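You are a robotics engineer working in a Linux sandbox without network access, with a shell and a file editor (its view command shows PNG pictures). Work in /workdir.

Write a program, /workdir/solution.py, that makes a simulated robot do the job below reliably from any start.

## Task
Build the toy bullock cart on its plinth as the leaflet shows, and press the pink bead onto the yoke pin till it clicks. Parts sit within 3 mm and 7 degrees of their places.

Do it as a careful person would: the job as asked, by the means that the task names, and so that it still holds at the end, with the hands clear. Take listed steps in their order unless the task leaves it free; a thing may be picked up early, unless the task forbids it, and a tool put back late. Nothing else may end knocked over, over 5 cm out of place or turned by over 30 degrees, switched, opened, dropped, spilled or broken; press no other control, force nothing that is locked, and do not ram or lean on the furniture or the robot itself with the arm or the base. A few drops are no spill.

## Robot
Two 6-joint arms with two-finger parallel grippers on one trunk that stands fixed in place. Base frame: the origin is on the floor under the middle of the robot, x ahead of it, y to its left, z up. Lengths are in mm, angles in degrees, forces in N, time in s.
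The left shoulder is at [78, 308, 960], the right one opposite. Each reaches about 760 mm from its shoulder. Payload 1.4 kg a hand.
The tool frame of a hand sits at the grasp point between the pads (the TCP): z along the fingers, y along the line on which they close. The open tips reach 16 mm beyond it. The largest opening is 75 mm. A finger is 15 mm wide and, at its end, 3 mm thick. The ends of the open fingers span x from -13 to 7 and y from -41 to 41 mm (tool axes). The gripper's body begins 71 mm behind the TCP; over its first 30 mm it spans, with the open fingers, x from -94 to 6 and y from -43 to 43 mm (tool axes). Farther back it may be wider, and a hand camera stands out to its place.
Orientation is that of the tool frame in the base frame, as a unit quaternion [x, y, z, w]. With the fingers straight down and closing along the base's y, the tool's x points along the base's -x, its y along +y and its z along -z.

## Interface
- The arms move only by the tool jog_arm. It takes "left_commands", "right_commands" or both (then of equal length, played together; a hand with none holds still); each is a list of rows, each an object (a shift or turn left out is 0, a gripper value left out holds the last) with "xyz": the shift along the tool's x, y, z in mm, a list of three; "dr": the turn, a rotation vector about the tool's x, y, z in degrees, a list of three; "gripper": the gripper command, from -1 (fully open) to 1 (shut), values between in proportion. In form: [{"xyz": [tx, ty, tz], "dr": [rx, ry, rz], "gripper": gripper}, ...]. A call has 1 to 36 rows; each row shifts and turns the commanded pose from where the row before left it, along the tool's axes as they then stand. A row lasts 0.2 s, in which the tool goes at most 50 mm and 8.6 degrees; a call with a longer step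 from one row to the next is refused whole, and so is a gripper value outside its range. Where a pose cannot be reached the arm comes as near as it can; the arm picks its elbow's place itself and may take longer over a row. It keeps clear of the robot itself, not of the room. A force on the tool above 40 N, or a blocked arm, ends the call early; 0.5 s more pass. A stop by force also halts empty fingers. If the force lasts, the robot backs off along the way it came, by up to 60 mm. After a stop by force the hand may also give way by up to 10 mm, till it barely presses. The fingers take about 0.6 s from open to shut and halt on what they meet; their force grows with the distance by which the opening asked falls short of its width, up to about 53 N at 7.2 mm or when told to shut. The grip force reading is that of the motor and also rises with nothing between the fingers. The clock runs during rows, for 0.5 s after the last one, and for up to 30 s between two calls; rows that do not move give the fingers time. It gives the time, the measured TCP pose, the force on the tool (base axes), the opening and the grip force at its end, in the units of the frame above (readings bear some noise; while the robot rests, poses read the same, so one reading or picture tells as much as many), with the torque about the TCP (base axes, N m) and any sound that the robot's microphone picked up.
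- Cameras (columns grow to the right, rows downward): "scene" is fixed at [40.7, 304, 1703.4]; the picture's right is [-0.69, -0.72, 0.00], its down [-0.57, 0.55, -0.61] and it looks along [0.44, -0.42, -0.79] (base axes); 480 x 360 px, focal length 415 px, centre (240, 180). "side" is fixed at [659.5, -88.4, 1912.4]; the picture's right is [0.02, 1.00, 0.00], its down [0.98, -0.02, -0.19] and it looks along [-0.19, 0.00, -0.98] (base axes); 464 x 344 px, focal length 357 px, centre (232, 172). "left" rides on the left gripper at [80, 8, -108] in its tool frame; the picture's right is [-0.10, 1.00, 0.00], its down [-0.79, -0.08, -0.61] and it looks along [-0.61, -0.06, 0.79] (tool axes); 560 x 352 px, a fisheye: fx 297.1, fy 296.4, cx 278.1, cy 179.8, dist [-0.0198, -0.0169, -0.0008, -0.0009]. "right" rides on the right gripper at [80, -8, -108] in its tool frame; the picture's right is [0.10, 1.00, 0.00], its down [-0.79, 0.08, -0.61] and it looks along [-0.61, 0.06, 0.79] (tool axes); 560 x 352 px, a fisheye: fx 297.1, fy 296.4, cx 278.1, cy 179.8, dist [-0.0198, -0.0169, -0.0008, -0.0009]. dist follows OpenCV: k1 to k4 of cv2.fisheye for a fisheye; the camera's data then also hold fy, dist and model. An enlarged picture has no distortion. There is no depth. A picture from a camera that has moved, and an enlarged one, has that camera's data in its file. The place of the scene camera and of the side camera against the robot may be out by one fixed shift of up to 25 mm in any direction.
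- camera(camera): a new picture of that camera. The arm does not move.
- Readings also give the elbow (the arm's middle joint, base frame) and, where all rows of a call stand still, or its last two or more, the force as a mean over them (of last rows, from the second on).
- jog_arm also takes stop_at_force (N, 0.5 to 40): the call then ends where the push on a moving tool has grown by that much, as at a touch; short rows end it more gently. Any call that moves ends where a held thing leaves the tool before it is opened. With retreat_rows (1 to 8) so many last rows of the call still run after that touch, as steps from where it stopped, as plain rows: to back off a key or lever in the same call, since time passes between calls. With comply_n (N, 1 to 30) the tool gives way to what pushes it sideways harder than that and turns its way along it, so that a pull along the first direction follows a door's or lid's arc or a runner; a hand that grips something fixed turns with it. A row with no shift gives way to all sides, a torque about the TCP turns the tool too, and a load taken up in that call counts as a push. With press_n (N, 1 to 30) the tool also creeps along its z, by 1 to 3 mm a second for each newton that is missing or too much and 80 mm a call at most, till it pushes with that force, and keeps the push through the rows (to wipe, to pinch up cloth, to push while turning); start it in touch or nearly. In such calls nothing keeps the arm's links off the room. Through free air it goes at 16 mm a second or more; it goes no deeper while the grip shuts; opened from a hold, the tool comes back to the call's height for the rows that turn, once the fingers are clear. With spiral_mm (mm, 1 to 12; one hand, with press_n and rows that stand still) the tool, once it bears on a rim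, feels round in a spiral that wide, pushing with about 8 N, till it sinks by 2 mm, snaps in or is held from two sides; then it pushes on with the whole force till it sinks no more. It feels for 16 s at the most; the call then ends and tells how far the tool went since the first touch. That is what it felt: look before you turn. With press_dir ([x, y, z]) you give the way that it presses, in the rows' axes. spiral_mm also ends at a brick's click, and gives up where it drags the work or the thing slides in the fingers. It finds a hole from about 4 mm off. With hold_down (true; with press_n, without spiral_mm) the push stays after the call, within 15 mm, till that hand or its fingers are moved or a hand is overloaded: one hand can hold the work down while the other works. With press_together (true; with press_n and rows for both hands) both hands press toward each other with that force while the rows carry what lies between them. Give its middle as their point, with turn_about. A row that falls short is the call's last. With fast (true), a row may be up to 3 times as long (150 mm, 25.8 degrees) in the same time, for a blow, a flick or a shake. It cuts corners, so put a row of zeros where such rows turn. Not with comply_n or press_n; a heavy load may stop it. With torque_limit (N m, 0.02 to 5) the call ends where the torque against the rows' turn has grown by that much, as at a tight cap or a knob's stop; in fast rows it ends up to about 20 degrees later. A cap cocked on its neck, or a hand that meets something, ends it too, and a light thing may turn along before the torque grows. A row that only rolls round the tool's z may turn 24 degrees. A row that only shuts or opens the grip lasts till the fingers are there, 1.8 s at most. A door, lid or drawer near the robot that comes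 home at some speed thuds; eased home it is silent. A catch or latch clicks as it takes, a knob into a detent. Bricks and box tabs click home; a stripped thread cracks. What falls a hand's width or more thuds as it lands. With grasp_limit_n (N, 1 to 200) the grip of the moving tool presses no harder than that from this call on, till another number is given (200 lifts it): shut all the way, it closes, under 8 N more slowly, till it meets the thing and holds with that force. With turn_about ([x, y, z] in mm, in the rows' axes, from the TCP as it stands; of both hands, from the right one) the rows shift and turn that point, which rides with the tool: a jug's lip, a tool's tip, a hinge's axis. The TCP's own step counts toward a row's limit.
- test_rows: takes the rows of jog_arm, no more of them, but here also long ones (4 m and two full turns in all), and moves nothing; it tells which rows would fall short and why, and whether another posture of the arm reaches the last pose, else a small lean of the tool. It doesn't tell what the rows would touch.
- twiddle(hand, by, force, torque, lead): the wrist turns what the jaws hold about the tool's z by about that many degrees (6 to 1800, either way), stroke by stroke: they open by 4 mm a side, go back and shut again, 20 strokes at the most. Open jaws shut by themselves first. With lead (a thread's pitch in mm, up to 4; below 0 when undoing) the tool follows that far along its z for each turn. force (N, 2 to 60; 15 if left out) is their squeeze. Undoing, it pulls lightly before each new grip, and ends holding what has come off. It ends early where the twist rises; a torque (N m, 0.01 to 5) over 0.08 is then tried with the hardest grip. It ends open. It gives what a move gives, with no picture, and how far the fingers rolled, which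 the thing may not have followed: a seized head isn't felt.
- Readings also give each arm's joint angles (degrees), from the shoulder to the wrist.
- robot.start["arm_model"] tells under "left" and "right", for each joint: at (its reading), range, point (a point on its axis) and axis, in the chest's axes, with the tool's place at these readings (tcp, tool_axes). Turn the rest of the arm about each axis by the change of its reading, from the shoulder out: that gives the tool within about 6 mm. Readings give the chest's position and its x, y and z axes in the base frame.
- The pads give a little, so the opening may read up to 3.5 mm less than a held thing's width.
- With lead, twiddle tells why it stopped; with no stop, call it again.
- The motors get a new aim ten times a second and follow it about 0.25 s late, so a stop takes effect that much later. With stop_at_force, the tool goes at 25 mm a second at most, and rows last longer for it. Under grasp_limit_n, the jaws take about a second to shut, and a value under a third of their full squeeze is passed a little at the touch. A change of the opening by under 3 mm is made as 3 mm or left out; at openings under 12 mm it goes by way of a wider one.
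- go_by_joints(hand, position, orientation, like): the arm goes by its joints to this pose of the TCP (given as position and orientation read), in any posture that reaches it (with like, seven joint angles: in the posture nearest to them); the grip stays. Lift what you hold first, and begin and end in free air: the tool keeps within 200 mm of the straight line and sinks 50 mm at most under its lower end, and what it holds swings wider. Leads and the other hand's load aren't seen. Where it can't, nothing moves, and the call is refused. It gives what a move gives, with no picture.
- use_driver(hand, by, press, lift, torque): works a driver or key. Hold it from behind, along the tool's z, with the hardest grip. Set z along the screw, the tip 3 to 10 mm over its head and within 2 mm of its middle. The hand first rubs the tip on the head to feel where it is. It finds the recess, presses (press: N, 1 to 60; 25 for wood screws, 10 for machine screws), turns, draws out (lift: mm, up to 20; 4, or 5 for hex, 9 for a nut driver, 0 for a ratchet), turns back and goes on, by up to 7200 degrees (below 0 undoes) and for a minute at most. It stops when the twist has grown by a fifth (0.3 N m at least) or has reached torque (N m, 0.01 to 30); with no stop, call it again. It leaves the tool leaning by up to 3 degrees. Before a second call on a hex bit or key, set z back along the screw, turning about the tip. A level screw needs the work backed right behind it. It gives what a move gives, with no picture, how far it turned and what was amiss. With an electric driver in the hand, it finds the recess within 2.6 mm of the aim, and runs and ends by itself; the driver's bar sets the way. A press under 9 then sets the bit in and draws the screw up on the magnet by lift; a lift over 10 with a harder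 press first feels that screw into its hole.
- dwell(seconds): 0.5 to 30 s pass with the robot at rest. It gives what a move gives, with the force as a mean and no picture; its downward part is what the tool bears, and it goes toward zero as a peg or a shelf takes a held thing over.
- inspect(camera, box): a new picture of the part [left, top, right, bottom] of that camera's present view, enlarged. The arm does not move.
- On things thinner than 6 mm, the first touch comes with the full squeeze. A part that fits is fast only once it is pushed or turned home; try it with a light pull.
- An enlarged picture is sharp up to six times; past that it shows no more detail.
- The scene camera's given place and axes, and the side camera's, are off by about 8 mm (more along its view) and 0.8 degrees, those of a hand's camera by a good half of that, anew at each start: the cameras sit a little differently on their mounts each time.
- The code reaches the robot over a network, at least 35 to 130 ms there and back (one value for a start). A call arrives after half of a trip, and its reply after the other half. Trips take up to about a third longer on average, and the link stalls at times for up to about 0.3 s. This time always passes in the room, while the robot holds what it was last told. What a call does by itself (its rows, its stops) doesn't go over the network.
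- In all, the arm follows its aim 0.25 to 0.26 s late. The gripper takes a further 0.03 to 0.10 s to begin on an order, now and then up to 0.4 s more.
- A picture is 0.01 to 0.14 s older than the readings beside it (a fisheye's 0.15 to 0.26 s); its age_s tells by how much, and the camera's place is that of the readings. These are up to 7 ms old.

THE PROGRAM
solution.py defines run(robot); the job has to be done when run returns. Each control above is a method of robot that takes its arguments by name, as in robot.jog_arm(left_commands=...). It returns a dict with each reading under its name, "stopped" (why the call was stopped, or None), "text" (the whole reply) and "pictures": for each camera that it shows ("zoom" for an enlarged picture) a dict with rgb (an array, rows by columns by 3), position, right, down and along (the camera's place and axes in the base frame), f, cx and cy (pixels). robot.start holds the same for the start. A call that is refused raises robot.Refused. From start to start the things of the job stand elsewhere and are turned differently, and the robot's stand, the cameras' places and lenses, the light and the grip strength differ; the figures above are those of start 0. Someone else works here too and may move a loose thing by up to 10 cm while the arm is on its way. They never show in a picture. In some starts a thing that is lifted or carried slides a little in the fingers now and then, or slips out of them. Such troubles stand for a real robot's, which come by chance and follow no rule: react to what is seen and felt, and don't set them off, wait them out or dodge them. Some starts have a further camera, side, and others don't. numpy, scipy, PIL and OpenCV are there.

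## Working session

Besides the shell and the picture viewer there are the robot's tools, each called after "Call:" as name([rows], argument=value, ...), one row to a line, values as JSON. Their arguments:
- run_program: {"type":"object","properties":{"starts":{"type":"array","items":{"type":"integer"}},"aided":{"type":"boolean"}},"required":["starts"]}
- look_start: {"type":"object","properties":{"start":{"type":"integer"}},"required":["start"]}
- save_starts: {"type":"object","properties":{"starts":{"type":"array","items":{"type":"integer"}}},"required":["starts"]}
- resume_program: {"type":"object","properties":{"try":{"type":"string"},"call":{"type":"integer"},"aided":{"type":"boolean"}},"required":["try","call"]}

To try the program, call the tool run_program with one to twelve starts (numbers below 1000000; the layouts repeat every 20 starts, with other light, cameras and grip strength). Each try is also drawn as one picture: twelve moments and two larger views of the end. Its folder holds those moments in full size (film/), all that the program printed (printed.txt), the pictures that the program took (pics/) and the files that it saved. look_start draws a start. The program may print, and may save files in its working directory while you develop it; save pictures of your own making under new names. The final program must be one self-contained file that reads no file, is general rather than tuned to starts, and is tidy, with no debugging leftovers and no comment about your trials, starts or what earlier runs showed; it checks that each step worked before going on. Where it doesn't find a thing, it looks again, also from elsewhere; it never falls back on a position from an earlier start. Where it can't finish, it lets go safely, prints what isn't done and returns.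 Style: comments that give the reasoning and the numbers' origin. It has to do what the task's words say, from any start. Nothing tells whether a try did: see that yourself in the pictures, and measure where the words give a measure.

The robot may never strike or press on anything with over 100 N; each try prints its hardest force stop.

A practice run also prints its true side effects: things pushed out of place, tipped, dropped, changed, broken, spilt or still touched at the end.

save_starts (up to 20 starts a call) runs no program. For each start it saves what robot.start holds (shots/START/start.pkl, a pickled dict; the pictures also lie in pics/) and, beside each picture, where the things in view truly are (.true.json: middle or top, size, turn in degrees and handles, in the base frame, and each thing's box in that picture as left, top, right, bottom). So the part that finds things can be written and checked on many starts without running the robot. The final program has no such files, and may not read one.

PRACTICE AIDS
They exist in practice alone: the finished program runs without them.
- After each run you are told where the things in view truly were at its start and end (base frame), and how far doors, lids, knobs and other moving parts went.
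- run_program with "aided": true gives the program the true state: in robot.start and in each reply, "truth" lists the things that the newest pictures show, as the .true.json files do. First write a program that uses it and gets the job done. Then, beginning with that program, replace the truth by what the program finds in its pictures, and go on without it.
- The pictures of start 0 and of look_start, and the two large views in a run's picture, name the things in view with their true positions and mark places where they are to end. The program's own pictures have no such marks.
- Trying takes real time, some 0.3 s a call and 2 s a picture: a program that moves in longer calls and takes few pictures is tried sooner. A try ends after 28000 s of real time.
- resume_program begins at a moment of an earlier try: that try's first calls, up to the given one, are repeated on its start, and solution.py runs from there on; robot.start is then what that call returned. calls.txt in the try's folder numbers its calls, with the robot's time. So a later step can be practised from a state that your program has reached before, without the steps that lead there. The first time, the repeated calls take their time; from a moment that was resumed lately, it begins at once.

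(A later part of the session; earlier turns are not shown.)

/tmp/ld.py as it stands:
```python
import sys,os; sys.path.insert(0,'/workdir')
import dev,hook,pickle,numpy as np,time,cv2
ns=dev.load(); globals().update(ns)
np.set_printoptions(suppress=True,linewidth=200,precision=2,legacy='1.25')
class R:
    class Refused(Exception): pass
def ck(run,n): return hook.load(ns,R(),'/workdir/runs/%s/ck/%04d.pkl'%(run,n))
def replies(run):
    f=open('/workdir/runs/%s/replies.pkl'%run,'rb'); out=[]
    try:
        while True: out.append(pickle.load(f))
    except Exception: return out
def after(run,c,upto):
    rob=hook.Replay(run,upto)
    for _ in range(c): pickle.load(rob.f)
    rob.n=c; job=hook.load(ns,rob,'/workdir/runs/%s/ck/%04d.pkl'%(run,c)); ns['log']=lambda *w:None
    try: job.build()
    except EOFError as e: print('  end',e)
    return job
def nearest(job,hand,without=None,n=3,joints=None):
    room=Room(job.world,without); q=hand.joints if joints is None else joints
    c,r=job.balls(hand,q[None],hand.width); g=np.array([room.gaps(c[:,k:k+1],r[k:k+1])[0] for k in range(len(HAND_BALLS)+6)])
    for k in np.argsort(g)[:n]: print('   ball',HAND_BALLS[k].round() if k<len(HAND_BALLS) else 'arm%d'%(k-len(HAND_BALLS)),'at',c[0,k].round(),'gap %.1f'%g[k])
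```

```bash
cd /workdir; grep -n "def overlay" -A22 hook.py dev.py | head -50; tail -30 runs/032_start46/printed.txt | cut -c1-200 | head -5; grep -n "def motion_against" -B32 -A30 src/c_sight.py | sed -n 1,110p
```

```text
dev.py:15:def overlay(B,pic,things=None,scale=2,flip=True,edges=None,crop=None,found=True):
dev.py-16-    im=cv2.resize(np.clip(getattr(pic,'raw',pic.rgb),0,255).astype(np.uint8),None,fx=scale,fy=scale,interpolation=cv2.INTER_CUBIC)
dev.py-17-    if edges is None: edges=B.edges(pic,things or B.scenery,1500)
dev.py-18-    for e in edges:
dev.py-19-        tr=np.ones(len(e))
dev.py-20-        if found and len(e):
dev.py-21-            e.measure(); e.evidence(np.zeros(6),1.2); tr=e.trust
dev.py-22-        for p,t in zip(e.pixels,tr):
dev.py-23-            cv2.circle(im,tuple(int(v) for v in ((p+.5)*scale-.5)*16),int(16*max(0.7,scale*.5)),(0,255,255) if t>.5 else (255,0,255),-1,cv2.LINE_AA,4)
dev.py-24-    if crop is not None:
dev.py-25-        p=np.vstack([e.pixels for e in edges if e.thing in crop] or [np.array([[0,0],[50,50]])])*scale; lo=np.maximum(p.min(0)-20,0).astype(int); hi=(p.max(0)+20).astype(int); im=im[lo[1]:hi[1],lo[0]:hi[0]]
dev.py-26-    return np.ascontiguousarray(im[::-1,::-1]) if flip else im
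dev.py-27-def sheet(ims,out,cols,cell=None,names=None):
dev.py-28-    if cell: ims=[cv2.resize(i,None,fx=cell/max(i.shape[:2]),fy=cell/max(i.shape[:2]),interpolation=cv2.INTER_AREA) for i in ims]
dev.py-29-    w=max(i.shape[1] for i in ims);h=max(i.shape[0] for i in ims);R=(len(ims)+cols-1)//cols
dev.py-30-    T=np.zeros((h*R,w*cols,3),np.uint8)
dev.py-31-    for k,i in enumerate(ims):
dev.py-32-        y,x=k//cols*h,k%cols*w; T[y:y+i.shape[0],x:x+i.shape[1]]=i
dev.py-33-        if names: cv2.putText(T,str(names[k]),(x+3,y+14),0,.5,(0,0,0),3); cv2.putText(T,str(names[k]),(x+3,y+14),0,.5,(255,255,0),1)
dev.py-34-    cv2.imwrite('/workdir/v/'+out+'.png',T[...,::-1])
107 the fingers do not get round the bullock
142 the bullock is not between the fingers
197 the bullock does not sit right
292 the bullock does not sit right
292 giving up on bullock
23-
24-    def motion(self):
25-        """How each number of the state turns and shifts this frame (about the base frame's origin)."""
26-        motion = np.zeros((6, len(self.belief.spread))) if self.parent is None else self.parent.motion()
27-        if self.slots.stop > self.slots.start:
28-            motion[:, self.slots] += adjoint(self.pose())
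29-        return motion
30-
31-    def correct(self, step):
32-        self.local = self.local @ small_pose(step)
33-
34-    def put(self, parent, local, degrees, mm):
35-        """Forgets all that was known: the frame now stands at that pose on the parent, give or take so much."""
36-        self.parent, self.local = parent, local
37-        self.belief.spread[self.slots], self.belief.spread[:, self.slots] = 0, 0
38-        self.loosen(degrees, mm)
39-
40-    def loosen(self, degrees, mm, about=None):
41-        """Allows for a chance turn and shift: one figure each, or three along the parent's axes."""
42-        if about is None:
43-            about = np.zeros(3) if self.shape is None else self.shape.middle
44-        axes = adjoint(frame(self.local[:3, :3].T, about)) * np.r_[np.ones(3) * degrees * DEG, np.ones(3) * mm]
45-        self.belief.spread[self.slots, self.slots] += axes @ axes.T
46-
47-    def hand_over(self, parent):
48-        """Hangs the frame on another parent where it stands; what is known of its pose is kept."""
49-        pose, change = self.pose(), np.eye(len(self.belief.spread))
50-        motion = self.motion() - (0 if parent is None else parent.motion())
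51-        change[self.slots] = adjoint(inverse(pose)) @ motion
52-        self.belief.spread = change @ self.belief.spread @ change.T
53-        self.parent, self.local = parent, pose if parent is None else inverse(parent.pose()) @ pose
54-
55:    def motion_against(self, other, point):
56-        """As motion, but relative to another frame and about a point."""
57-        return adjoint(shift(-point)) @ (self.motion() - (0 if other is None else other.motion()))
58-
59-    def doubt(self, other, point):
60-        """The covariance of one of its points relative to another frame."""
61-        motion = self.motion_against(other, point)[3:]
62-        return motion @ self.belief.spread @ motion.T
63-
64-
65-def opponent(colours):
66-    """Logarithmic brightness, red against green and yellow against blue. Differences ignore a colour cast."""
67-    return np.log(colours + 12) @ np.array([[1 / 3, 1, 0.5], [1 / 3, -1, 0.5], [1 / 3, 0, -1]], np.float32)
68-
69-
70-PAINT_TABLE = np.array(list(PAINTS.values()), np.float32)
71-PAINT_COLOUR = opponent(PAINT_TABLE[:, :3])
72-
73-
74-class View:
75-    """The geometry of an enlarged picture, taken or only planned; those have no distortion."""
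76-
77-    def __init__(self, camera, focal, centre, size):
78-        self.camera, self.focal, self.centre, self.size = camera, focal, np.array(centre), np.array(size)
79-
80-    def project(self, points):
81-        """Pixels and depths of points."""
82-        seen = carry(inverse(self.camera.pose()), points)
83-        return seen[..., :2] / np.maximum(seen[..., 2:], 1) * self.focal + self.centre, seen[..., 2]
84-
85-    def rays(self, pixels):
```

```bash
cd /workdir && ls && wc -l src/* && cat /tmp/a.py && cat plan.json
```

```text
__pycache__
an1.py
an2.py
an3.py
build.py
cal.pkl
dev.py
dry.py
dryall.sh
ed.py
fake.py
fit.py
hook.py
kin0.py
layouts.pkl
old_dry
pics
plan.json
q.py
raw.py
rect.py
retrack.py
rp.py
runs
sess.py
shots
solution.py
src
src_023
src_025
src_027
src_028
src_031
src_032
st.py
start0
t_plan.py
t_survey.py
tile.py
v
wh.py
x1.py
x2.py
x3.py
x4.py
x5.py
x6.py
x7.py
   305 src/a_geometry.py
   202 src/b_parts.py
   352 src/c_sight.py
   108 src/d_search.py
   254 src/e_world.py
   373 src/f_arm.py
   335 src/g_plan.py
   286 src/h_move.py
   685 src/i_job.py
  2900 total
import os
exec(open('/tmp/ld.py').read().replace("ns=dev.load()","new=dev.source(); os.rename('/workdir/src','/workdir/src_new'); os.rename('/workdir/src_032','/workdir/src')\ntry: ns=dev.load()\nfinally: os.rename('/workdir/src','/workdir/src_032'); os.rename('/workdir/src_new','/workdir/src')\n").replace("\n; globals","\nglobals"))
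run='032_start46'
rs=replies(run)
job=after(run,146,176)
import re,textwrap
src=new[new.index('    def read(self, picture'):new.index('    def allowed(self')]
exec(textwrap.dedent(src),ns); type(job).read=ns['read']
job.unseen=collections.Counter(); hand=job.hands[1]; part=hand.held; W=job.world
st,first=list(job.fitted.items())[0]
part.loosen(1,0.3)
for i in range(176,198):
    n,k,r=rs[i]
    if n=='jog_arm':
        for h in job.hands: h.take_in(r)
        if i in(191,195): job.shaken(hand)
        if i==194: part.hand_over(W.plinth); hand.held=None
    elif n=='inspect':
        cam=job.hands[k['camera']=='right'].camera
        p=job.read(Picture(r['pictures']['zoom'],cam),part,W.plinth)
        print(i,k['camera'],p.jolt,'plinth %.2f held %.2f first %.2f'%(p.support[W.plinth],p.support[part],p.support.get(first,-1)),W.plinth.pose()[:3,3],'first tilt %.1f'%(st.tilt(first)/DEG),st.miss(first)[0],st.holds(first),job.steps[0][1][0 if st is job.steps[0][1][1] else 1].miss(part)[0])
{"limit":6000,"all":{"patience":4,"skip":1}}
```

```bash
cd /workdir && cat src/h_move.py
```

```text
# ---------------------------------------------------------------- getting about, and looking

def around(point, radius):
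    return point + radius * SPREAD_OUT


class Robot:
    """Both arms and all cameras, with what is known of the things."""

    PARKED = np.array([75, -5, 95, 80, 0, 0]) * DEG       # the left hand up and out to its side
    APART = 60      # a little nearer to each other, the robot holds the arms back by itself

    def __init__(self, robot):
        self.world = World()
        self.hands = [Hand(self.world, robot, name) for name in ('left', 'right')]
        self.cameras = [Camera(self.world, robot, name) for name in ('scene', 'side') if name in robot.start['pictures']]
        self.not_at = {name: [] for name in self.world.kinds}      # places that looked right from afar, and weren't
        self.unseen = collections.Counter()     # in how many pictures on end a thing has failed to show

    def other(self, hand):
        return self.hands[hand is self.hands[0]]

    @staticmethod
    def balls(hand, joints, opening):
        """The balls that cover an arm and what it holds, in each of these postures."""
        centres, radii = arm_balls(hand.side, joints, np.full(len(joints), opening))
        tools = link_poses(hand.side, joints)[-1]
        if hand.held is not None:
            points = hand.held.shape.points
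            points = np.vstack([points[(steps(100, 1) * len(points)).astype(int)], hand.held.shape.extremes[::2]])
            centres = np.hstack([centres, carry(tools @ hand.held.local, points)])
            radii = np.r_[radii, np.full(len(points), 2)]
        return carry(hand.true_pose(tools) @ inverse(tools), centres), radii

    def gaps_between_arms(self, hand, joints, others=()):
        """For each posture, the gap to the other arm as it stands and in the other postures given."""
        other = self.other(hand)
        (mine, radii), (theirs, their_radii) = (
            (centres[:, few], radii[few]) for centres, radii in (
                self.balls(hand, joints, OPEN), self.balls(other, np.array([other.joints, *others]), other.width))
            for few in [(radii > 10) | (np.arange(len(radii)) % 6 == 0)])
        gaps = [(cdist(mine.reshape(-1, 3), centres) - their_radii).min(1) for centres in theirs]
        return (np.min(gaps, 0).reshape(len(joints), -1) - radii).min(1)

    def way_to(self, hand, goal, opening):
        """Postures that lead to the goal clear of all things, by raising or unfolding the arm if need be. The other
        arm is in the way only if it holds something. Returns the room to spare, the path and all postures along it."""
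        room, best = Room(self.world, hand.held), (-np.inf,)
        detours = [(first, last, 0, 0) for first, last in sorted(itertools.product((0, 6, 13, 22, 34), repeat=2), key=sum)]
        detours += [(up, up, aside, out) for aside, out in ((0, 20), (0, 40), (20, 0), (40, 0), (30, 30)) for up in (0, 13)]
        for first, last, aside, out in detours:
            ends = [joints + DEG * np.array([hand.side * aside, -up, -out, 0, 0, 0])
                    for joints, up in ((hand.joints, first), (goal, last)) if up or aside or out]
            path = [hand.joints, *np.clip(np.reshape(ends, (-1, 6)), LOWEST - 5 * DEG, HIGHEST), goal]
            joints = np.vstack([np.linspace(a, b, int(abs(b - a).max() / (2 * DEG)) + 2) for a, b in zip(path, path[1:])])
            centres, radii = self.balls(hand, joints, max(opening, hand.width))
            gaps = room.gaps(centres, radii)
            if self.other(hand).held is not None:
                gaps = np.minimum(gaps, self.gaps_between_arms(hand, joints) - self.APART + Room.FAR)
            # Near its ends a way can't be clearer than they are.
            travel = np.r_[0, np.cumsum(np.linalg.norm(np.diff(centres[:, 0], axis=0), axis=1))]
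            needed = np.minimum(np.minimum(gaps[0] + 0.15 * travel, gaps[-1] + 0.15 * (travel[-1] - travel)), Room.FAR) - 4
            if (gaps - needed).min() > best[0]:
                best = (gaps - needed).min(), path[1:], joints
            if best[0] >= 0:
                break
        return best

    def travel(self, hand, goal, opening=None, elbow_room=50):
        """Takes an arm through free air to a posture. The other arm makes way, and leaves it that much room there."""
        if not np.all(np.isfinite(goal)):
            raise Trouble('the place is out of reach')
        _, path, joints = self.way_to(hand, goal, hand.width if opening is None else opening)
        gaps = self.gaps_between_arms(hand, joints)
        if gaps.min() < min(self.APART, gaps[0] - 5) or gaps[-1] < self.APART + elbow_room:
            self.park(self.other(hand))
        hand.shunned.append(goal)       # it stays so unless the arm gets there
        hand.go(path, opening=opening)
        hand.shunned.pop()

    def park(self, hand):
        """Takes an empty hand out of the way; a part is never carried beyond the table."""
        goal = self.PARKED * (hand.side, 1, 1, 1, 1, 1)
        if hand.held is None and abs(goal - hand.joints).max() > 5 * DEG:
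            hand.go(self.way_to(hand, goal, hand.width)[1])

    def viewpoints(self, hand, target, distances, steep, others):
        """For each direction of sight, the handiest posture in which the arm is clear of all else, with its cost."""
        azimuth, down, distance, roll = (grid.ravel() for grid in np.meshgrid(
            np.arange(-180, 180, 15) * DEG, np.arange(12, 90, 11) * DEG, distances, np.arange(0, 360, 30) * DEG, indexing='ij'))
        # The fingers fill one half of the picture, so the target goes into the other half.
        cameras = (shift(target) @ turn(Z, azimuth) @ turn(Y, down + 90 * DEG) @ turn(Z, roll)
                   @ shift(-distance[:, None] * Z) @ turn(X, -(10 + distance / 40) * DEG))
        joints = hand.joints_for(cameras @ inverse(hand.camera.local))
        costs = np.nan_to_num(hand.strain(joints) + ((down / DEG - steep) / 25) ** 2 + (distance - distances[0]) / 150
                              + 0.6 * np.linalg.norm(joints - hand.joints, axis=-1), nan=np.inf, posinf=np.inf)
        by_roll = costs.reshape(-1, 12)
        usable = np.flatnonzero(by_roll < np.sort(by_roll)[:, 3:4])
        if len(usable) and self.other(hand).held is not None:
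            usable = usable[self.gaps_between_arms(hand, joints[usable], others) > self.APART + 5]
        if len(usable):
            usable = usable[Room(self.world).gaps(*self.balls(hand, joints[usable], OPEN)) > 22]
        best = {(azimuth[k], down[k]): k for k in usable[np.argsort(-costs[usable])]}
        return [(costs[k], hand, joints[k]) for k in best.values()]

    def rank_views(self, hands, target, distances, steep, judge=None, sights=(), others=()):
        """Postures of these hands, if empty, in which the camera looks at the target from about that steeply above
        (degrees), best first. The judge tells the cost of what a camera would see; earlier lines of sight are shunned."""
        options = sum((self.viewpoints(hand, target, distances, steep, others) for hand in hands if hand.held is None), [])
        ranked, real = [], self.world.remember()
        for cost, hand, joints in sorted(options, key=lambda option: option[0])[:60]:
            if cost < min([option[0] for option in ranked], default=np.inf) or len(ranked) < 4:
                hand.stand(joints, OPEN)
                sight = unit(target - hand.camera.pose()[:3, 3])
                cost += sum(5 * np.exp(-(angle_between(sight, other) / (30 * DEG)) ** 2) for other in sights)
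                ranked.append((cost + (0 if judge is None else judge(hand.camera)), hand, joints, sight))
                self.world.restore(real)
        return sorted(ranked, key=lambda option: option[0])

    def take_view(self, ranked, sights):
        """Goes to the first of these views to which there is a clear way. Returns its camera, or None."""
        for _, hand, joints, sight in ranked[:8]:
            if self.way_to(hand, joints, OPEN)[0] > -8:
                self.travel(hand, joints, OPEN, 0)
                sights.append(sight)
                return hand.camera

    def view(self, things, points, distances, steep, sights):
        """Brings a hand's camera to where a picture of these points shows most of these things."""
        def judge(camera):
            shown = [min(1, e.worth.sum() / 30) for e in self.world.edges(camera.preview(points), things, 50)]
            return 8 * (1 - sum(shown) / len(things))

        target = (points.min(0) + points.max(0)) / 2
        return self.take_view(self.rank_views(self.hands, target, distances, steep, judge if things else None, sights), sights)

    def look(self, camera, points, *focus):
        return self.read(camera.zoom(points), *focus)

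    def read(self, picture, *focus):
        """Corrects the belief by a picture. If a thing in focus doesn't fit, the picture is read again, allowing for
        a small and then a large jolt. A part near it that fits badly is then set loose, too: knocked askew, it would drag
        its base along. The picture then tells each thing's support."""
        world, camera = self.world, picture.camera
        things = [thing for thing in world.scenery if isinstance(thing, Thing) and (not focus or thing.large or any(
            np.linalg.norm(thing.middle() - other.middle()) < other.shape.reach + 60 for other in focus))]
        things += [finger for hand in self.hands for finger in hand.fingers if camera.hand is not None]
        before, best, strays = world.remember(), -np.inf, []
        for jolt in (0, 1, 3):
            for hand in self.hands:     # the joints have some play even at rest
                hand.wander(0.7 + 12 * jolt ** 2 * (hand is camera.hand or hand.held in focus))
            for thing in strays:
                thing.jolt(jolt if thing in focus else 3)
            edges = world.track(picture, things)
            support = {e.thing: e.support for e in edges}
            worth = sum(support.get(thing, world.FAIR) for thing in focus) - 0.03 * jolt
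            if worth > best:
                best, picture.support, after = worth, support, world.remember()
                picture.edges, picture.jolt = edges, jolt  # DEV
            world.restore(before)
            strays += [thing for thing in dict.fromkeys([*focus, *world.parts]) if thing not in strays
                       and support.get(thing, 1) < thing.good - 0.05 * (jolt > 0)]
            if all(picture.support.get(thing, 1) >= thing.good - 0.07 * (jolt > 0) for thing in focus):
                break
        world.restore(after)
        for thing, support in picture.support.items():
            self.unseen[thing] = (self.unseen[thing] + 1) * (support < 0.33)
        return picture

    def allowed(self, thing):
        """Where a thing can be: the trays stand to either side, the leaflet behind."""
        low, high = {'left tray': ((280, 50), (800, 570)), 'right tray': ((280, -600), (800, -80)), 'plinth': ((230, -350), (800, 300)),
                     'leaflet': ((680, -500), (1100, 500))}.get(thing.name, ((200, -750), (850, 750)))

        def allowed(points):
            fine = np.all((points[..., :2] > low) & (points[..., :2] < high), -1)
            if not thing.large:
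                fine = fine & self.world.on_table(points, (8, 40))
            for place in self.not_at[thing.name]:
                fine = fine & (np.linalg.norm((points - place)[..., :2], axis=-1) > 18)
            return fine
        return allowed

    def seek_in(self, pictures, things):
        world = self.world
        all_odds = [Odds(picture, world.scenery) for picture in pictures]
        for thing in things:
            if thing not in world.scenery and world.find(thing, all_odds, self.allowed(thing)):
                # Of a tray, a look from afar is enough.
                thing.checked = thing.large and thing is not world.plinth
                if thing.large:
                    for picture in pictures:
                        world.track(picture, [other for other in world.scenery if other.rides_on(thing)])

    @staticmethod
    def patch(x, y, half_x, half_y):
        return np.array([(x + a, y + b, z) for a in (-half_x, half_x) for b in (-half_y, half_y) for z in (TABLE_TOP, TABLE_TOP + 60)])

    def search(self, things):
        """Seeks whichever of these things have no known place: with the fixed cameras, then from above with a hand."""
        world = self.world

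        def missing():
            return [thing for thing in things if thing not in world.scenery]

        for camera in self.cameras:
            if missing():
                for hand in self.hands:
                    self.park(hand)
                pictures = [self.look(camera, self.patch(520, y, 260, 250)) for y in (-400, -30, 340)]
                wide = camera.zoom(self.patch(620, 0, 400, 700) + 250 * np.outer(np.arange(8) == 7, Z))
                if world.table not in world.scenery:
                    world.see_table(pictures + [wide])
                    self.seek_in(pictures, [world.left_tray, world.right_tray, world.plinth])
                    self.seek_in([wide], [world.leaflet])
                if camera.name == 'scene':      # the things found so far have corrected the camera's place
                    world.see_table(pictures + [wide])
                self.seek_in(pictures, things)
        edge = world.table.pose()[0, 3] + world.table.shape.points[:, 0].min()
        places = [np.array([edge + x, y, TABLE_TOP + 20]) for x in (110, 330) for y in (-480, -240, 0, 240, 480)]
        while missing() and places:
            # The search spreads from where the thing was last seen or, at first, from the side where such parts are kept.
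            first = missing()[0]
            hint = first.middle() if first.local[:3, 3].any() else (500, 350 if first.name in ('linchpin', 'bead') else -450, TABLE_TOP)
            points = self.patch(*places.pop(np.argmin(np.linalg.norm(np.subtract(places, hint), axis=1)))[:2], 140, 150)
            camera = self.view([], points, (300, 360), 70, [])
            if camera is not None:
                self.seek_in([self.look(camera, points)], things)
        return not missing()

    def refind(self, thing, picture, radius):
        """Finds a thing anew near its believed place, however it may lie there."""
        world, place, before = self.world, thing.middle(), self.world.remember()
        end_for_end = shift(thing.shape.middle) @ turn(X, np.pi) @ shift(-thing.shape.middle)
        believed = [(None, thing.pose())] + [(None, thing.pose() @ end_for_end)] * thing.kind.round
        world.hide(thing)
        found = world.find(thing, [Odds(picture, world.scenery)],
                           lambda points: np.linalg.norm((points - place)[..., :2], axis=-1) < radius, believed)
        if not found:
            world.restore(before)
        thing.checked = found
        return found

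    def spot(self, camera, thing, points):
        """Whether a thing shows about where it is believed to be; in doubt it is sought anew around there."""
        picture = self.look(camera, points, thing)
        thing.support = picture.support.get(thing, 0)
        return (thing.support >= thing.good and self.world.overhang(thing) < 4) or self.refind(thing, picture, 20 + thing.shape.reach / 2)

    def inspect_closely(self, thing):
        """Whether the thing is near its believed place. One clear view is enough, or two poor ones that agree."""
        sights, places, reach = [], [], thing.shape.reach
        thing.jolt(1 if thing.large else 4)
        for _ in range(3):
            points = around(thing.middle(), reach + 40)
            camera = self.view([thing], points, reach + np.array([170, 240, 320]), 70 if thing.parent is None else 50, sights)
            if camera is None:
                break
            if (self.spot(camera, thing, points) if thing.large else self.refind(thing, self.look(camera, points), 45)
                    ) or self.refind(thing, self.look(camera, around(thing.middle(), reach + 120)), 150):
                agrees = any(np.linalg.norm(thing.middle() - place) < 5 for place in places)
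                if thing.support > thing.good - (0.12 if agrees else 0.03):
                    return True
                places.append(thing.middle())
            elif not places and (thing.parent is None or len(sights) > 1):
                break
        return False

    def locate(self, thing):
        """Makes sure, from near by, where and how a thing lies."""
        if isinstance(thing.parent, Thing):
            self.locate(thing.parent)
        for _ in range(5):
            if thing in self.world.scenery and thing.checked:
                return
            if not self.search([thing]):
                break
            thing.checked = self.inspect_closely(thing)
            if not thing.checked:
                self.not_at[thing.name].append(thing.middle())
                self.world.lose(thing)
        self.not_at[thing.name] = []
        if not (thing in self.world.scenery and thing.checked):
            raise Trouble(f'the {thing.name} is nowhere to be seen')
```

```bash
cd /workdir && sed -n 1,420p src/i_job.py
```

```text
# ---------------------------------------------------------------- picking and fitting

PRESSING = 12       # how much an upright tool matters for a push fit: leaning by 20 degrees it gives 22 N, by 40 only 12 N


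def near_fingers(hand, part):
    """Points that a picture of the part at the fingertips has to hold."""
    points, tips = carry(part.pose(), part.shape.extremes), carry(hand.pose(), 10 * Z)
    return np.vstack([points[np.linalg.norm(points - tips, axis=1) < 110], around(tips, 45)])


class Fitting:
    """One go at fitting a held part, while the camera of its hand and that of the other hand watch from two sides."""

    def __init__(self, fitter, hand, station, copy):
        self.fitter, self.hand, self.station, self.copy = fitter, hand, station, copy
        self.part, self.watcher, self.sights, self.pressed = hand.held, None, [], False

    def tool(self, gap):
        """The tool's pose with the part's tips that far before the mouths."""
        station = self.station
        return shift((station.depth + gap) * station.way_out()) @ station.pose() @ self.copy @ inverse(self.part.local)

    def tips(self):
        return carry(self.part.local @ inverse(self.copy), self.station.tips)

    def course(self, station, height, aside=0):
        """The points of the tool to steer by, where they are with the part that high in a station, and the way out."""
        points = (self.station.lane or self.station).tips
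        return (carry(self.part.local @ inverse(self.copy), points), carry(station.pose(), points + height * Z) + aside,
                station.way_out())

    def height(self):
        return self.station.miss(self.part)[:, 2].max()

    def gap(self):
        return self.station.miss(self.part)[:, 2].min() - self.station.depth

    def inside(self):
        """Whether the part is in so far that it would stay. It is then never pulled out again: if it is tilted,
        it locks in its hole and takes the cart along."""
        miss = self.station.miss(self.part)
        return self.pressed or (-8 < self.height() < 0.58 * self.station.depth
                                and np.linalg.norm(miss[:, :2], axis=1).max() < 4 + self.station.play)

    def doubt(self):
        """The covariance of the tips against their base, along the station's axes."""
        axes, tips = self.station.pose()[:3, :3], carry(self.hand.pose(), self.tips())
        return np.mean([axes.T @ self.part.doubt(self.station.base, tip) @ axes for tip in tips], 0)

    def doubt_across(self):
        return np.sqrt(np.linalg.eigvalsh(self.doubt()[:2, :2])[-1])

    def scene(self):
        """What the pictures have to hold: the part, and enough of the base to tell where the mouths are."""
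        middle, base = self.station.mouths().mean(0), self.station.base
        points = carry(base.pose(), base.shape.points[::5])
        return np.vstack([points[np.linalg.norm(points - middle, axis=1) < 100], around(middle, 45), near_fingers(self.hand, self.part)])

    def watch(self, *cameras):
        """Looks through these cameras, or through both."""
        seen, base = {}, self.station.base
        for camera in cameras or [self.hand.camera] + [self.watcher] * (self.watcher is not None):
            before = self.station.miss(self.part)  # DEV
            for thing, support in self.fitter.look(camera, self.scene(), self.part, base).support.items():
                seen[thing] = max(support, seen.get(thing, 0))
            log('   miss', self.station.miss(self.part).round(2).tolist(), 'was', before.round(1).tolist(), (rotvec(self.station.misfit(self.part)) / DEG).round(1), 'sd', np.sqrt(np.diag(self.doubt())).round(2))
        for thing in base, self.part:
            if not cameras and seen.get(thing, 1) < World.FAIR - 0.05:
                thing.checked = thing is self.hand.held
                raise Trouble(f'the {thing.name} is not where it should be')

    def post_watcher(self):
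        """Brings the other camera to where it will tell most about the tips, once they are just before the mouths."""
        fitter, world, hand, station = self.fitter, self.fitter.world, self.hand, self.station
        things, real, home = [self.part, station.base, *hand.fingers], world.remember(), self.tool(-station.depth)

        def judge(camera):
            world.foresee(camera.preview(points), things)
            return 14 * self.doubt_across() + 4 * np.sqrt(self.doubt()[2, 2])

        postures = [joints for joints in hand.joints_for(np.array([self.tool(6), home, home @ shift(-BACK_OFF * Z)]))
                    if np.all(np.isfinite(joints))] + [hand.joints]
        hand.stand(postures[0], hand.width)
        hand.wander(10)
        points = self.scene()
        world.foresee(hand.camera.preview(points), things)
        ranked = fitter.rank_views([fitter.other(hand)], station.mouths().mean(0) + 5 * station.way_out(), (240, 310, 390, 480), 32,
                                   judge, self.sights, postures)
        world.restore(real)
        camera = fitter.take_view(ranked, self.sights)
        log('   views', len(ranked), [(round(r[0], 1), r[3].round(2).tolist()) for r in ranked[:3]], 'took', camera and self.sights[-1].round(2))
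        if camera is not None:
            self.watcher = camera
            self.watch(camera)

    def approach(self):
        """After a long way the hand may be 20 mm off, so it first stops where the part and the fingertips have that room."""
        fitter, hand, gaps = self.fitter, self.hand, np.array([25, 37, 50, 65])
        postures = hand.joints_for(np.array([self.tool(gap) for gap in gaps]))
        centres, radii = fitter.balls(hand, np.nan_to_num(postures), hand.width)
        rooms = Room(fitter.world, self.part).gaps(centres[:, radii < 6], radii[radii < 6], 20)
        log('   rooms', rooms.round(1), hand.strain(postures).round(1))
        fitter.travel(hand, postures[np.argmin(np.minimum(hand.strain(postures), 99) + gaps / 8 - rooms)])
        self.part.loosen(1, 0.3)
        self.watch(self.hand.camera)
        self.post_watcher()

    def line_up(self, aside):
        """Brings the tips before the mouths, till a look finds no more than a small correction to be made."""
        hand, station = self.hand, self.station
        for count in range(7):
            if Room(self.fitter.world, self.part).crowding(self.tool(-station.depth)[None], [hand.width], station.lift(), 7)[0] == np.inf:
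                raise Trouble(f'there is no room for the hand as the {self.part.name} sits in it')
            if self.gap() > 17 or station.tilt(self.part) > (2.2 + 0.7 * count) * DEG:
                # With all joints at work it may stray by 4 mm.
                hand.slide(*[self.tool(self.gap() - 5)] * int(self.gap() > 30), self.tool(13), pace=0.3)
                hand.trim(*self.course(station, station.depth, aside), 7, 1.5)
            else:
                moved = hand.trim(*self.course(station, station.depth, aside), 5, 0.6 if station.lane is None else 1.2)
                if moved < 2.5 + 1.5 * count:
                    return
                if moved == np.inf:
                    self.back_out()
            self.watch()
            if self.doubt_across() > 0.65 and len(self.sights) < 2:
                self.post_watcher()
        raise Trouble(f'the {self.part.name} can not be lined up')

    def back_out(self):
        hand, way, gap = self.hand, self.station.way_out(), self.gap()
        if gap < -3:
            hand.withdraw((9 - gap) * way, 0.2)
        else:       # by one joint, so that the others keep their aim
            hand.go([hand.led_on(self.tips(), way, max(7 - gap, 4))], 0.2, free=False)
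        self.fitter.shaken(hand)

    def wiggle(self, force, sideways):
        """Pushes the part in lightly, with a growing push all round and a twist to and fro."""
        axes, angles = self.station.pose()[:3, :3], np.arange(18) * 60 * DEG
        sizes = np.linspace(0.45, 1, len(angles)) * sideways
        sizes[[0, -1]] = 0
        pushes = np.c_[sizes * np.cos(angles), sizes * np.sin(angles), np.full(len(angles), -force)]
        twists = np.outer(100 * sizes * np.sin(0.75 * angles) * (not self.part.kind.round), Z)
        self.hand.bear(self.tips().mean(0), np.c_[pushes @ axes.T, twists @ axes.T])
        log('   wiggled', self.station.miss(self.part).round(2).tolist())

    def enter(self):
        """Gets the tips into the mouths. After two misses the pictures are taken to be a little off, and it aims aside."""
        hand, station = self.hand, self.station
        for misses, offset in enumerate([(0, 0), (0, 0), (0, 1), (0, -1), (1, 0), (-1, 0)]):
            aside = 1.2 * station.pose()[:3, :2] @ np.linalg.eigh(self.doubt()[:2, :2])[1] @ offset
            self.line_up(aside)
            hand.stab(*self.course(station, station.depth, aside), min(station.depth + 2, 11))
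            log('   stabbed', station.miss(self.part).round(2).tolist(), 'lag', ((hand.aim - hand.joints) / DEG).round(1))
            if self.height() > station.depth - 0.55 * min(station.depth, 11):       # held up on the rim: it feels about
                self.wiggle(1.2, 2.6 if self.part.name == 'bullock' else 1.7)
            self.fitter.shaken(hand, pushed=True)
            if self.gap() < -2:
                self.watch()
                if station.engages(self.part) or self.inside():
                    return
            self.back_out()
            self.watch()
            if misses % 2 == 0:
                self.post_watcher()
        raise Trouble(f'the {self.part.name} does not go in')

    def seat(self):
        """Takes a part that has begun to go in home, or so near that its weight does the rest."""
        hand, station = self.hand, self.station
        falls = station.way_out()[2]
        for count, force in enumerate((0, 0, 2, 3.5)[int(falls > 0.5) + int(self.height() < 3.5):]):
            if station.miss(self.part)[:, 2].mean() < 1.5 + falls * (0.8 + 0.5 * count) + 2 * self.part.must_click:
                break
            if force:       # the arm gives by about 4 mm a newton
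                self.wiggle(force + min(self.height(), 8) / 4, 0.7 + force / 2)
            else:
                hand.slide(*[self.tool(self.gap() + 3)] * count, self.tool(-station.depth - 2), pace=GENTLY, free=False)
                log('   slid', station.miss(self.part).round(2).tolist(), 'lag', ((hand.aim - hand.joints) / DEG).round(1))
            self.fitter.shaken(hand, pushed=True)
            self.watch()

    def follow_lane(self):
        """Takes a wheel home along its lane, by 17 mm at a time and setting it straight before each push.
        At the end it aims beyond its place, and farther with each try."""
        hand, part, lane = self.hand, self.part, self.station.lane

        def tool(height):
            return lane.base.pose() @ lane.local_for(part, height) @ inverse(part.local)

        for count in range(7):
            height = self.height()
            if height < 1.1 + 0.15 * count:
                break
            log('   lane', lane.miss(part).round(1).tolist(), 'tilt %.1f' % (lane.tilt(part) / DEG))
            if lane.tilt(part) > 1.5 * DEG:
                hand.slide(tool(height), pace=0.3, free=False)
            hand.trim(*self.course(lane, min(self.height(), lane.depth + 2))[:2], tolerance=1.4)
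            log('   lane', lane.miss(part).round(1).tolist(), 'tilt %.1f' % (lane.tilt(part) / DEG))
            hand.slide(tool(max(height - 17, -1.5 - count / 2)), pace=GENTLY, free=False)
            log('   slid', self.station.miss(self.part).round(2).tolist(), 'lane', lane.miss(self.part).round(1).tolist(), 'lag', ((hand.aim - hand.joints) / DEG).round(1))
            self.fitter.shaken(hand, pushed=True)
            self.watch()

    def press_home(self):
        """Presses ever harder, within the 6 to 30 N that push fits need, till there is a click. The robot ends the call
        where the wrist gives by 20 degrees; a push that leans a little toward the tool's own direction puts that off."""
        hand, self.pressed = self.hand, True
        way = unit(0.35 * hand.pose()[:3, 2] - self.station.way_out())
        try:
            for force in (11, 14, 17, 20, 24, 29, 34):
                if self.part.must_click:
                    hand.bear(self.tips()[0], [np.r_[force * way, 0, 0, 0]])
                    log('   pressed', force, self.station.miss(self.part).round(2).tolist(), self.part.must_click)
            hand.relax()
        except Trouble:
            if hand.held is None:
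                raise
        self.fitter.shaken(hand)
        if self.part.must_click:
            raise Trouble(f'the {self.part.name} does not click')

    def let_go(self):
        station, part, height = self.station, self.part, max(self.height(), 0)
        self.fitter.release(self.hand, station.base)
        self.fitter.shaken(self.hand)
        fall = height * station.way_out()[2] / 2
        station.assume(part, height - fall, 1 + fall)
        self.watch()
        part.checked = station.engages(part) if part.must_click else station.holds(part)
        if not part.checked:
            raise Trouble(f'the {part.name} does not sit right')

    def run(self, begun=False):
        """Fits the part, or only takes it home if it has begun to go in. From the side the wrist is too soft
        to press; a part that has to click is then left on its pin, to be taken anew from above."""
        log('fit', self.part.name, 'at', self.station.pose()[:3, 3].round(), 'z', self.tool(0)[:3, 2].round(2), 'q', (self.hand.joints_for(self.tool(0)) / DEG).round())
        if not begun:
            self.approach()
        try:
            if not begun:
                self.enter()
            elif not self.part.must_click:
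                self.post_watcher()
            if self.part.must_click and (begun or angle_between(self.hand.pose()[:3, 2], -Z) < 25 * DEG):
                self.press_home()
            elif self.station.lane is not None:
                self.follow_lane()
            else:
                self.seat()
            if not self.inside():
                raise Trouble(f'the {self.part.name} does not go home')
        except Trouble:
            if self.hand.held is not None and self.inside():
                self.let_go()
            elif self.hand.held is not None:
                self.hand.withdraw(max(20 - self.gap(), 10) * self.station.way_out(), 0.2)
                self.fitter.shaken(self.hand)
            raise
        self.let_go()


class Fitter(Robot):
    """Takes parts from where they lie to where they are wanted."""

    def __init__(self, robot):
        super().__init__(robot)
        self.fitted = {}        # station: part

    def shaken(self, hand, pushed=False):
        """After a touch, the hand may have bent, the part slid in it and the plinth shifted. While it is pushed on,
        the bed rocks on its posts by up to 7 degrees."""
        hand.wander(30)
        if hand.held is not None:
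            hand.held.loosen(1.5, 0.5)
        self.world.plinth.jolt(0.6)
        for station, part in self.fitted.items():
            station.assume(part, np.clip(station.misfit(part)[2, 3], 0, 3) if part.name == 'wheel' else 0, 0.5)
        if self.world.bed in self.fitted.values():
            self.world.bed.loosen(np.array([3.5 if pushed else 1, 0, 0]), 0, about=np.zeros(3))

    def choose_grasp(self, part, goals):
        """The route, hand, width and grasp. Where room is tight, the fingers open less, or take the part to a better
        place first."""
        loose, options = part.parent is None, []
        rest = Station(None, part.pose(), 0 if loose else 12, upright=PRESSING if part.must_click and not loose else 1)
        for spare, makeshift, drawback in ((14, False, 0), (8, False, 1.5), (9, True, 3.5))[:2 + (len(part.kind.makeshifts) > 0)]:
            if all(cost > 2 + drawback for cost, _ in options):
                route = Route(self.world, self.hands, part, None if makeshift else goals, spare, makeshift)
                choice = route.pick(rest)
                options += [(choice[0] + drawback, (route, *choice[1:]))] if choice else []
        if not options:
            part.checked = False
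            raise Trouble(f'there is no way to take the {part.name} to its place')
        log('   tightness', [round(option[0], 1) for option in options])
        return min(options, key=lambda option: option[0])[1]

    def reach_for(self, part, goals):
        """Chooses a grasp that leads to one of the goals, and brings the open hand before it."""
        for _ in range(4):
            self.locate(part)
            route, hand, width, grasp = self.choose_grasp(part, goals)
            tool = part.pose() @ grasp
            log('pick', part.name, hand.name, 'cost %.1f' % route.cost, 'direct' if route.next in route.goals else 'via', 'w %.1f' % width, 'at', tool[:3, 3].round(), 'z', tool[:3, 2].round(2), 'grasp', grasp[:3, 3].round(), 'q', (hand.joints_for(tool) / DEG).round())
            # The fingers open wider than planned where that leaves them more room.
            openings = np.minimum(route.opening(width) + np.arange(0, 13, 4), OPEN)
            costs = Room(self.world).crowding(np.tile(tool, (4, 1, 1)), openings, np.zeros(3), 5) - 0.02 * openings
            log('   opening', openings[costs.argmin()] - route.opening(width), costs.round(2))
            self.travel(hand, hand.joints_for(tool @ shift(-BACK_OFF * Z)), openings[costs.argmin()])
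            part.jolt(0.5)
            if self.spot(hand.camera, part, np.vstack([near_fingers(hand, part), around(tool[:3, 3], 50)])):
                copies = part.kind.copies[part.kind.alike] @ grasp
                changes = inverse(tool) @ part.pose() @ copies
                best = np.argmax(np.trace(changes, axis1=1, axis2=2))
                if np.linalg.norm(changes[best, :3, 3]) < 16 and np.linalg.norm(rotvec(changes[best])) < 12 * DEG:
                    return hand, route, width, copies[best]
            elif part.parent is not None:
                part.parent.checked = False
        raise Trouble(f'the {part.name} does not stay where it is seen')

    def grasp(self, part, goals):
        """Grasps a part in a way that leads to one of its goals. Returns the hand and the route."""
        hand, route, width, grasp = self.reach_for(part, goals)
        part.grips.append((hand, grasp))

        def tool(gap=0):
            return part.pose() @ grasp @ shift(-gap * Z)

        def miss():
            return (inverse(hand.pose()) @ tool())[:3, 3]

        part.checked = False
        aside = int(np.linalg.norm(miss()[:2]) > 3)
        hand.slide(*[tool(0.8 * BACK_OFF)] * aside, tool(11), tool(2), pace=[0.5] * (1 + aside) + [GENTLY])
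        for count in range(4):
            part.jolt(0.3)
            seen = self.look(hand.camera, near_fingers(hand, part), part).support.get(part, 0)
            if seen < World.FAIR - 0.05 or np.linalg.norm(miss()) > 17:        # to follow it then would only drag it on
                raise Trouble(f'the {part.name} is not between the fingers')
            moved = hand.trim(np.zeros((1, 3)), tool()[None, :3, 3])
            if np.linalg.norm(miss()) < 3.5 + 0.3 * count:
                if moved < 6 or moved == np.inf or count >= 2:
                    break
            elif count < 3:     # a fingertip stands on something: it is lifted, lined up and set down anew
                tips, way = np.array([12 * Z]), -hand.pose()[:3, 2]
                hand.go([hand.led_on(tips, way, 6)], 0.2, free=False)
                hand.trim(tips, carry(tool(3), tips), way, 6, 1)
                hand.stab(tips, carry(tool(3), tips), way, 3)
        else:
            raise Trouble(f'the fingers do not get round the {part.name}')
        aside = miss()[1]
        log('  grasp error', miss().round(1), (rotvec(inverse(hand.pose()) @ tool()) / DEG).round(1))
        hand.grip(0)
        log('  width', hand.width)
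        if not (max(width - 4.5, 0.5) if route.pivot is None else 3) < hand.width < width + 2.5:         # the pads give by up to 3.5 mm
            raise Trouble(f'the fingers closed to {hand.width:.0f} mm on the {part.name}, not to {width:.0f} mm')
        part.hand_over(hand)
        part.local, part.checked, hand.held = shift(-aside * Y) @ part.local, True, part
        part.loosen(3, np.array([0.8, 1, 0.8]))
        return hand, route

    def see_roll(self, hand, pivot):
        """A bar or a base that is pinched aslant may stay so, or roll till its faces lie on the pads."""
        world, part = self.world, hand.held
        period, sliding = (np.pi, 2.5) if part.name == 'bullock' else (np.pi / 2, 0.7)
        tilt = (np.arctan2(part.local[1, 2], part.local[1, 1]) + (period - np.pi) / 2) % period - period / 2
        picture, before, tries = hand.camera.zoom(near_fingers(hand, part)), world.remember(), []
        for roll in np.linspace(0, tilt, int(abs(tilt) / (8 * DEG)) + 2):
            part.local = shift(pivot) @ turn(part.local[:3, 0], roll) @ shift(-pivot) @ part.local
            part.loosen(3, sliding)
            tries.append((self.read(picture, part).support.get(part, 0), world.remember()))
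            log('   roll', round(roll / DEG), 'of', round(tilt / DEG), round(tries[-1][0], 2), 'left', round(np.arctan2(part.local[1, 2], part.local[1, 1]) / DEG, 1))
            world.restore(before)
        world.restore(max(tries, key=lambda one: one[0])[1])

    def put_down(self, hand, station, copy):
        part = hand.held

        def tool(gap):
            return shift(gap * Z) @ station.pose() @ copy @ inverse(part.local)

        log('put', part.name, 'at', station.pose()[:3, 3].round(), 'up', station.pose()[:3, 2].round(2), 'z', tool(0)[:3, 2].round(2))
        self.travel(hand, hand.joints_for(tool(25)))
        self.look(hand.camera, around(part.middle(), min(part.shape.reach + 80, 150)), part)
        hand.slide(tool(7), tool(-2), pace=(0.3, GENTLY), free=False)
        self.release(hand, None)
        part.put(None, self.world.settle(part.shape, station.pose() @ copy), 0.1, 0.1)
        part.jolt(1.5)
        self.spot(hand.camera, part, around(part.middle(), min(part.shape.reach + 40, 150)))

    def release(self, hand, base):
        """Opens the fingers as far as there is room for, and draws them back."""
        part, hand.held = hand.held, None
        part.hand_over(base)
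        openings = np.clip(hand.width + np.array([20, 14, 9]), 13, OPEN)
        gaps = Room(self.world, part).arm_gaps(hand, np.tile(hand.joints, (3, 1)), openings)
        hand.grip(openings[np.argmax(np.minimum(gaps, 2.5))])
        hand.withdraw(-BACK_OFF * hand.pose()[:3, 2])

    def bring(self, part, goals):
        """Takes a part to one of the goals, if need be by way of other places, and returns that goal.
        With no goals, any place that is out of the way will do."""
        for _ in range(6):
            if part.parent in self.hands:
                hand, route = part.parent, Route(self.world, self.hands, part, goals, 14)
            else:
                begun = [goal for goal in goals or [] if goal.depth and part in self.world.scenery and goal.engages(part)]
                hand, route = self.grasp(part, begun or goals)
                if begun and (part.must_click or begun[0].engages(part)):
                    Fitting(self, hand, begun[0], begun[0].copy_for(part)).run(begun=True)
                    return begun[0]
                hand.slide(shift(35 * Z) @ hand.pose(), pace=0.3, free=False)
                if route.pivot is not None and not part.kind.round:
                    self.see_roll(hand, route.pivot)
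                    if goals is not None and route.goals is not goals:      # only now can the rest of the way be planned
                        continue
            station, copy = route.put(hand)
```

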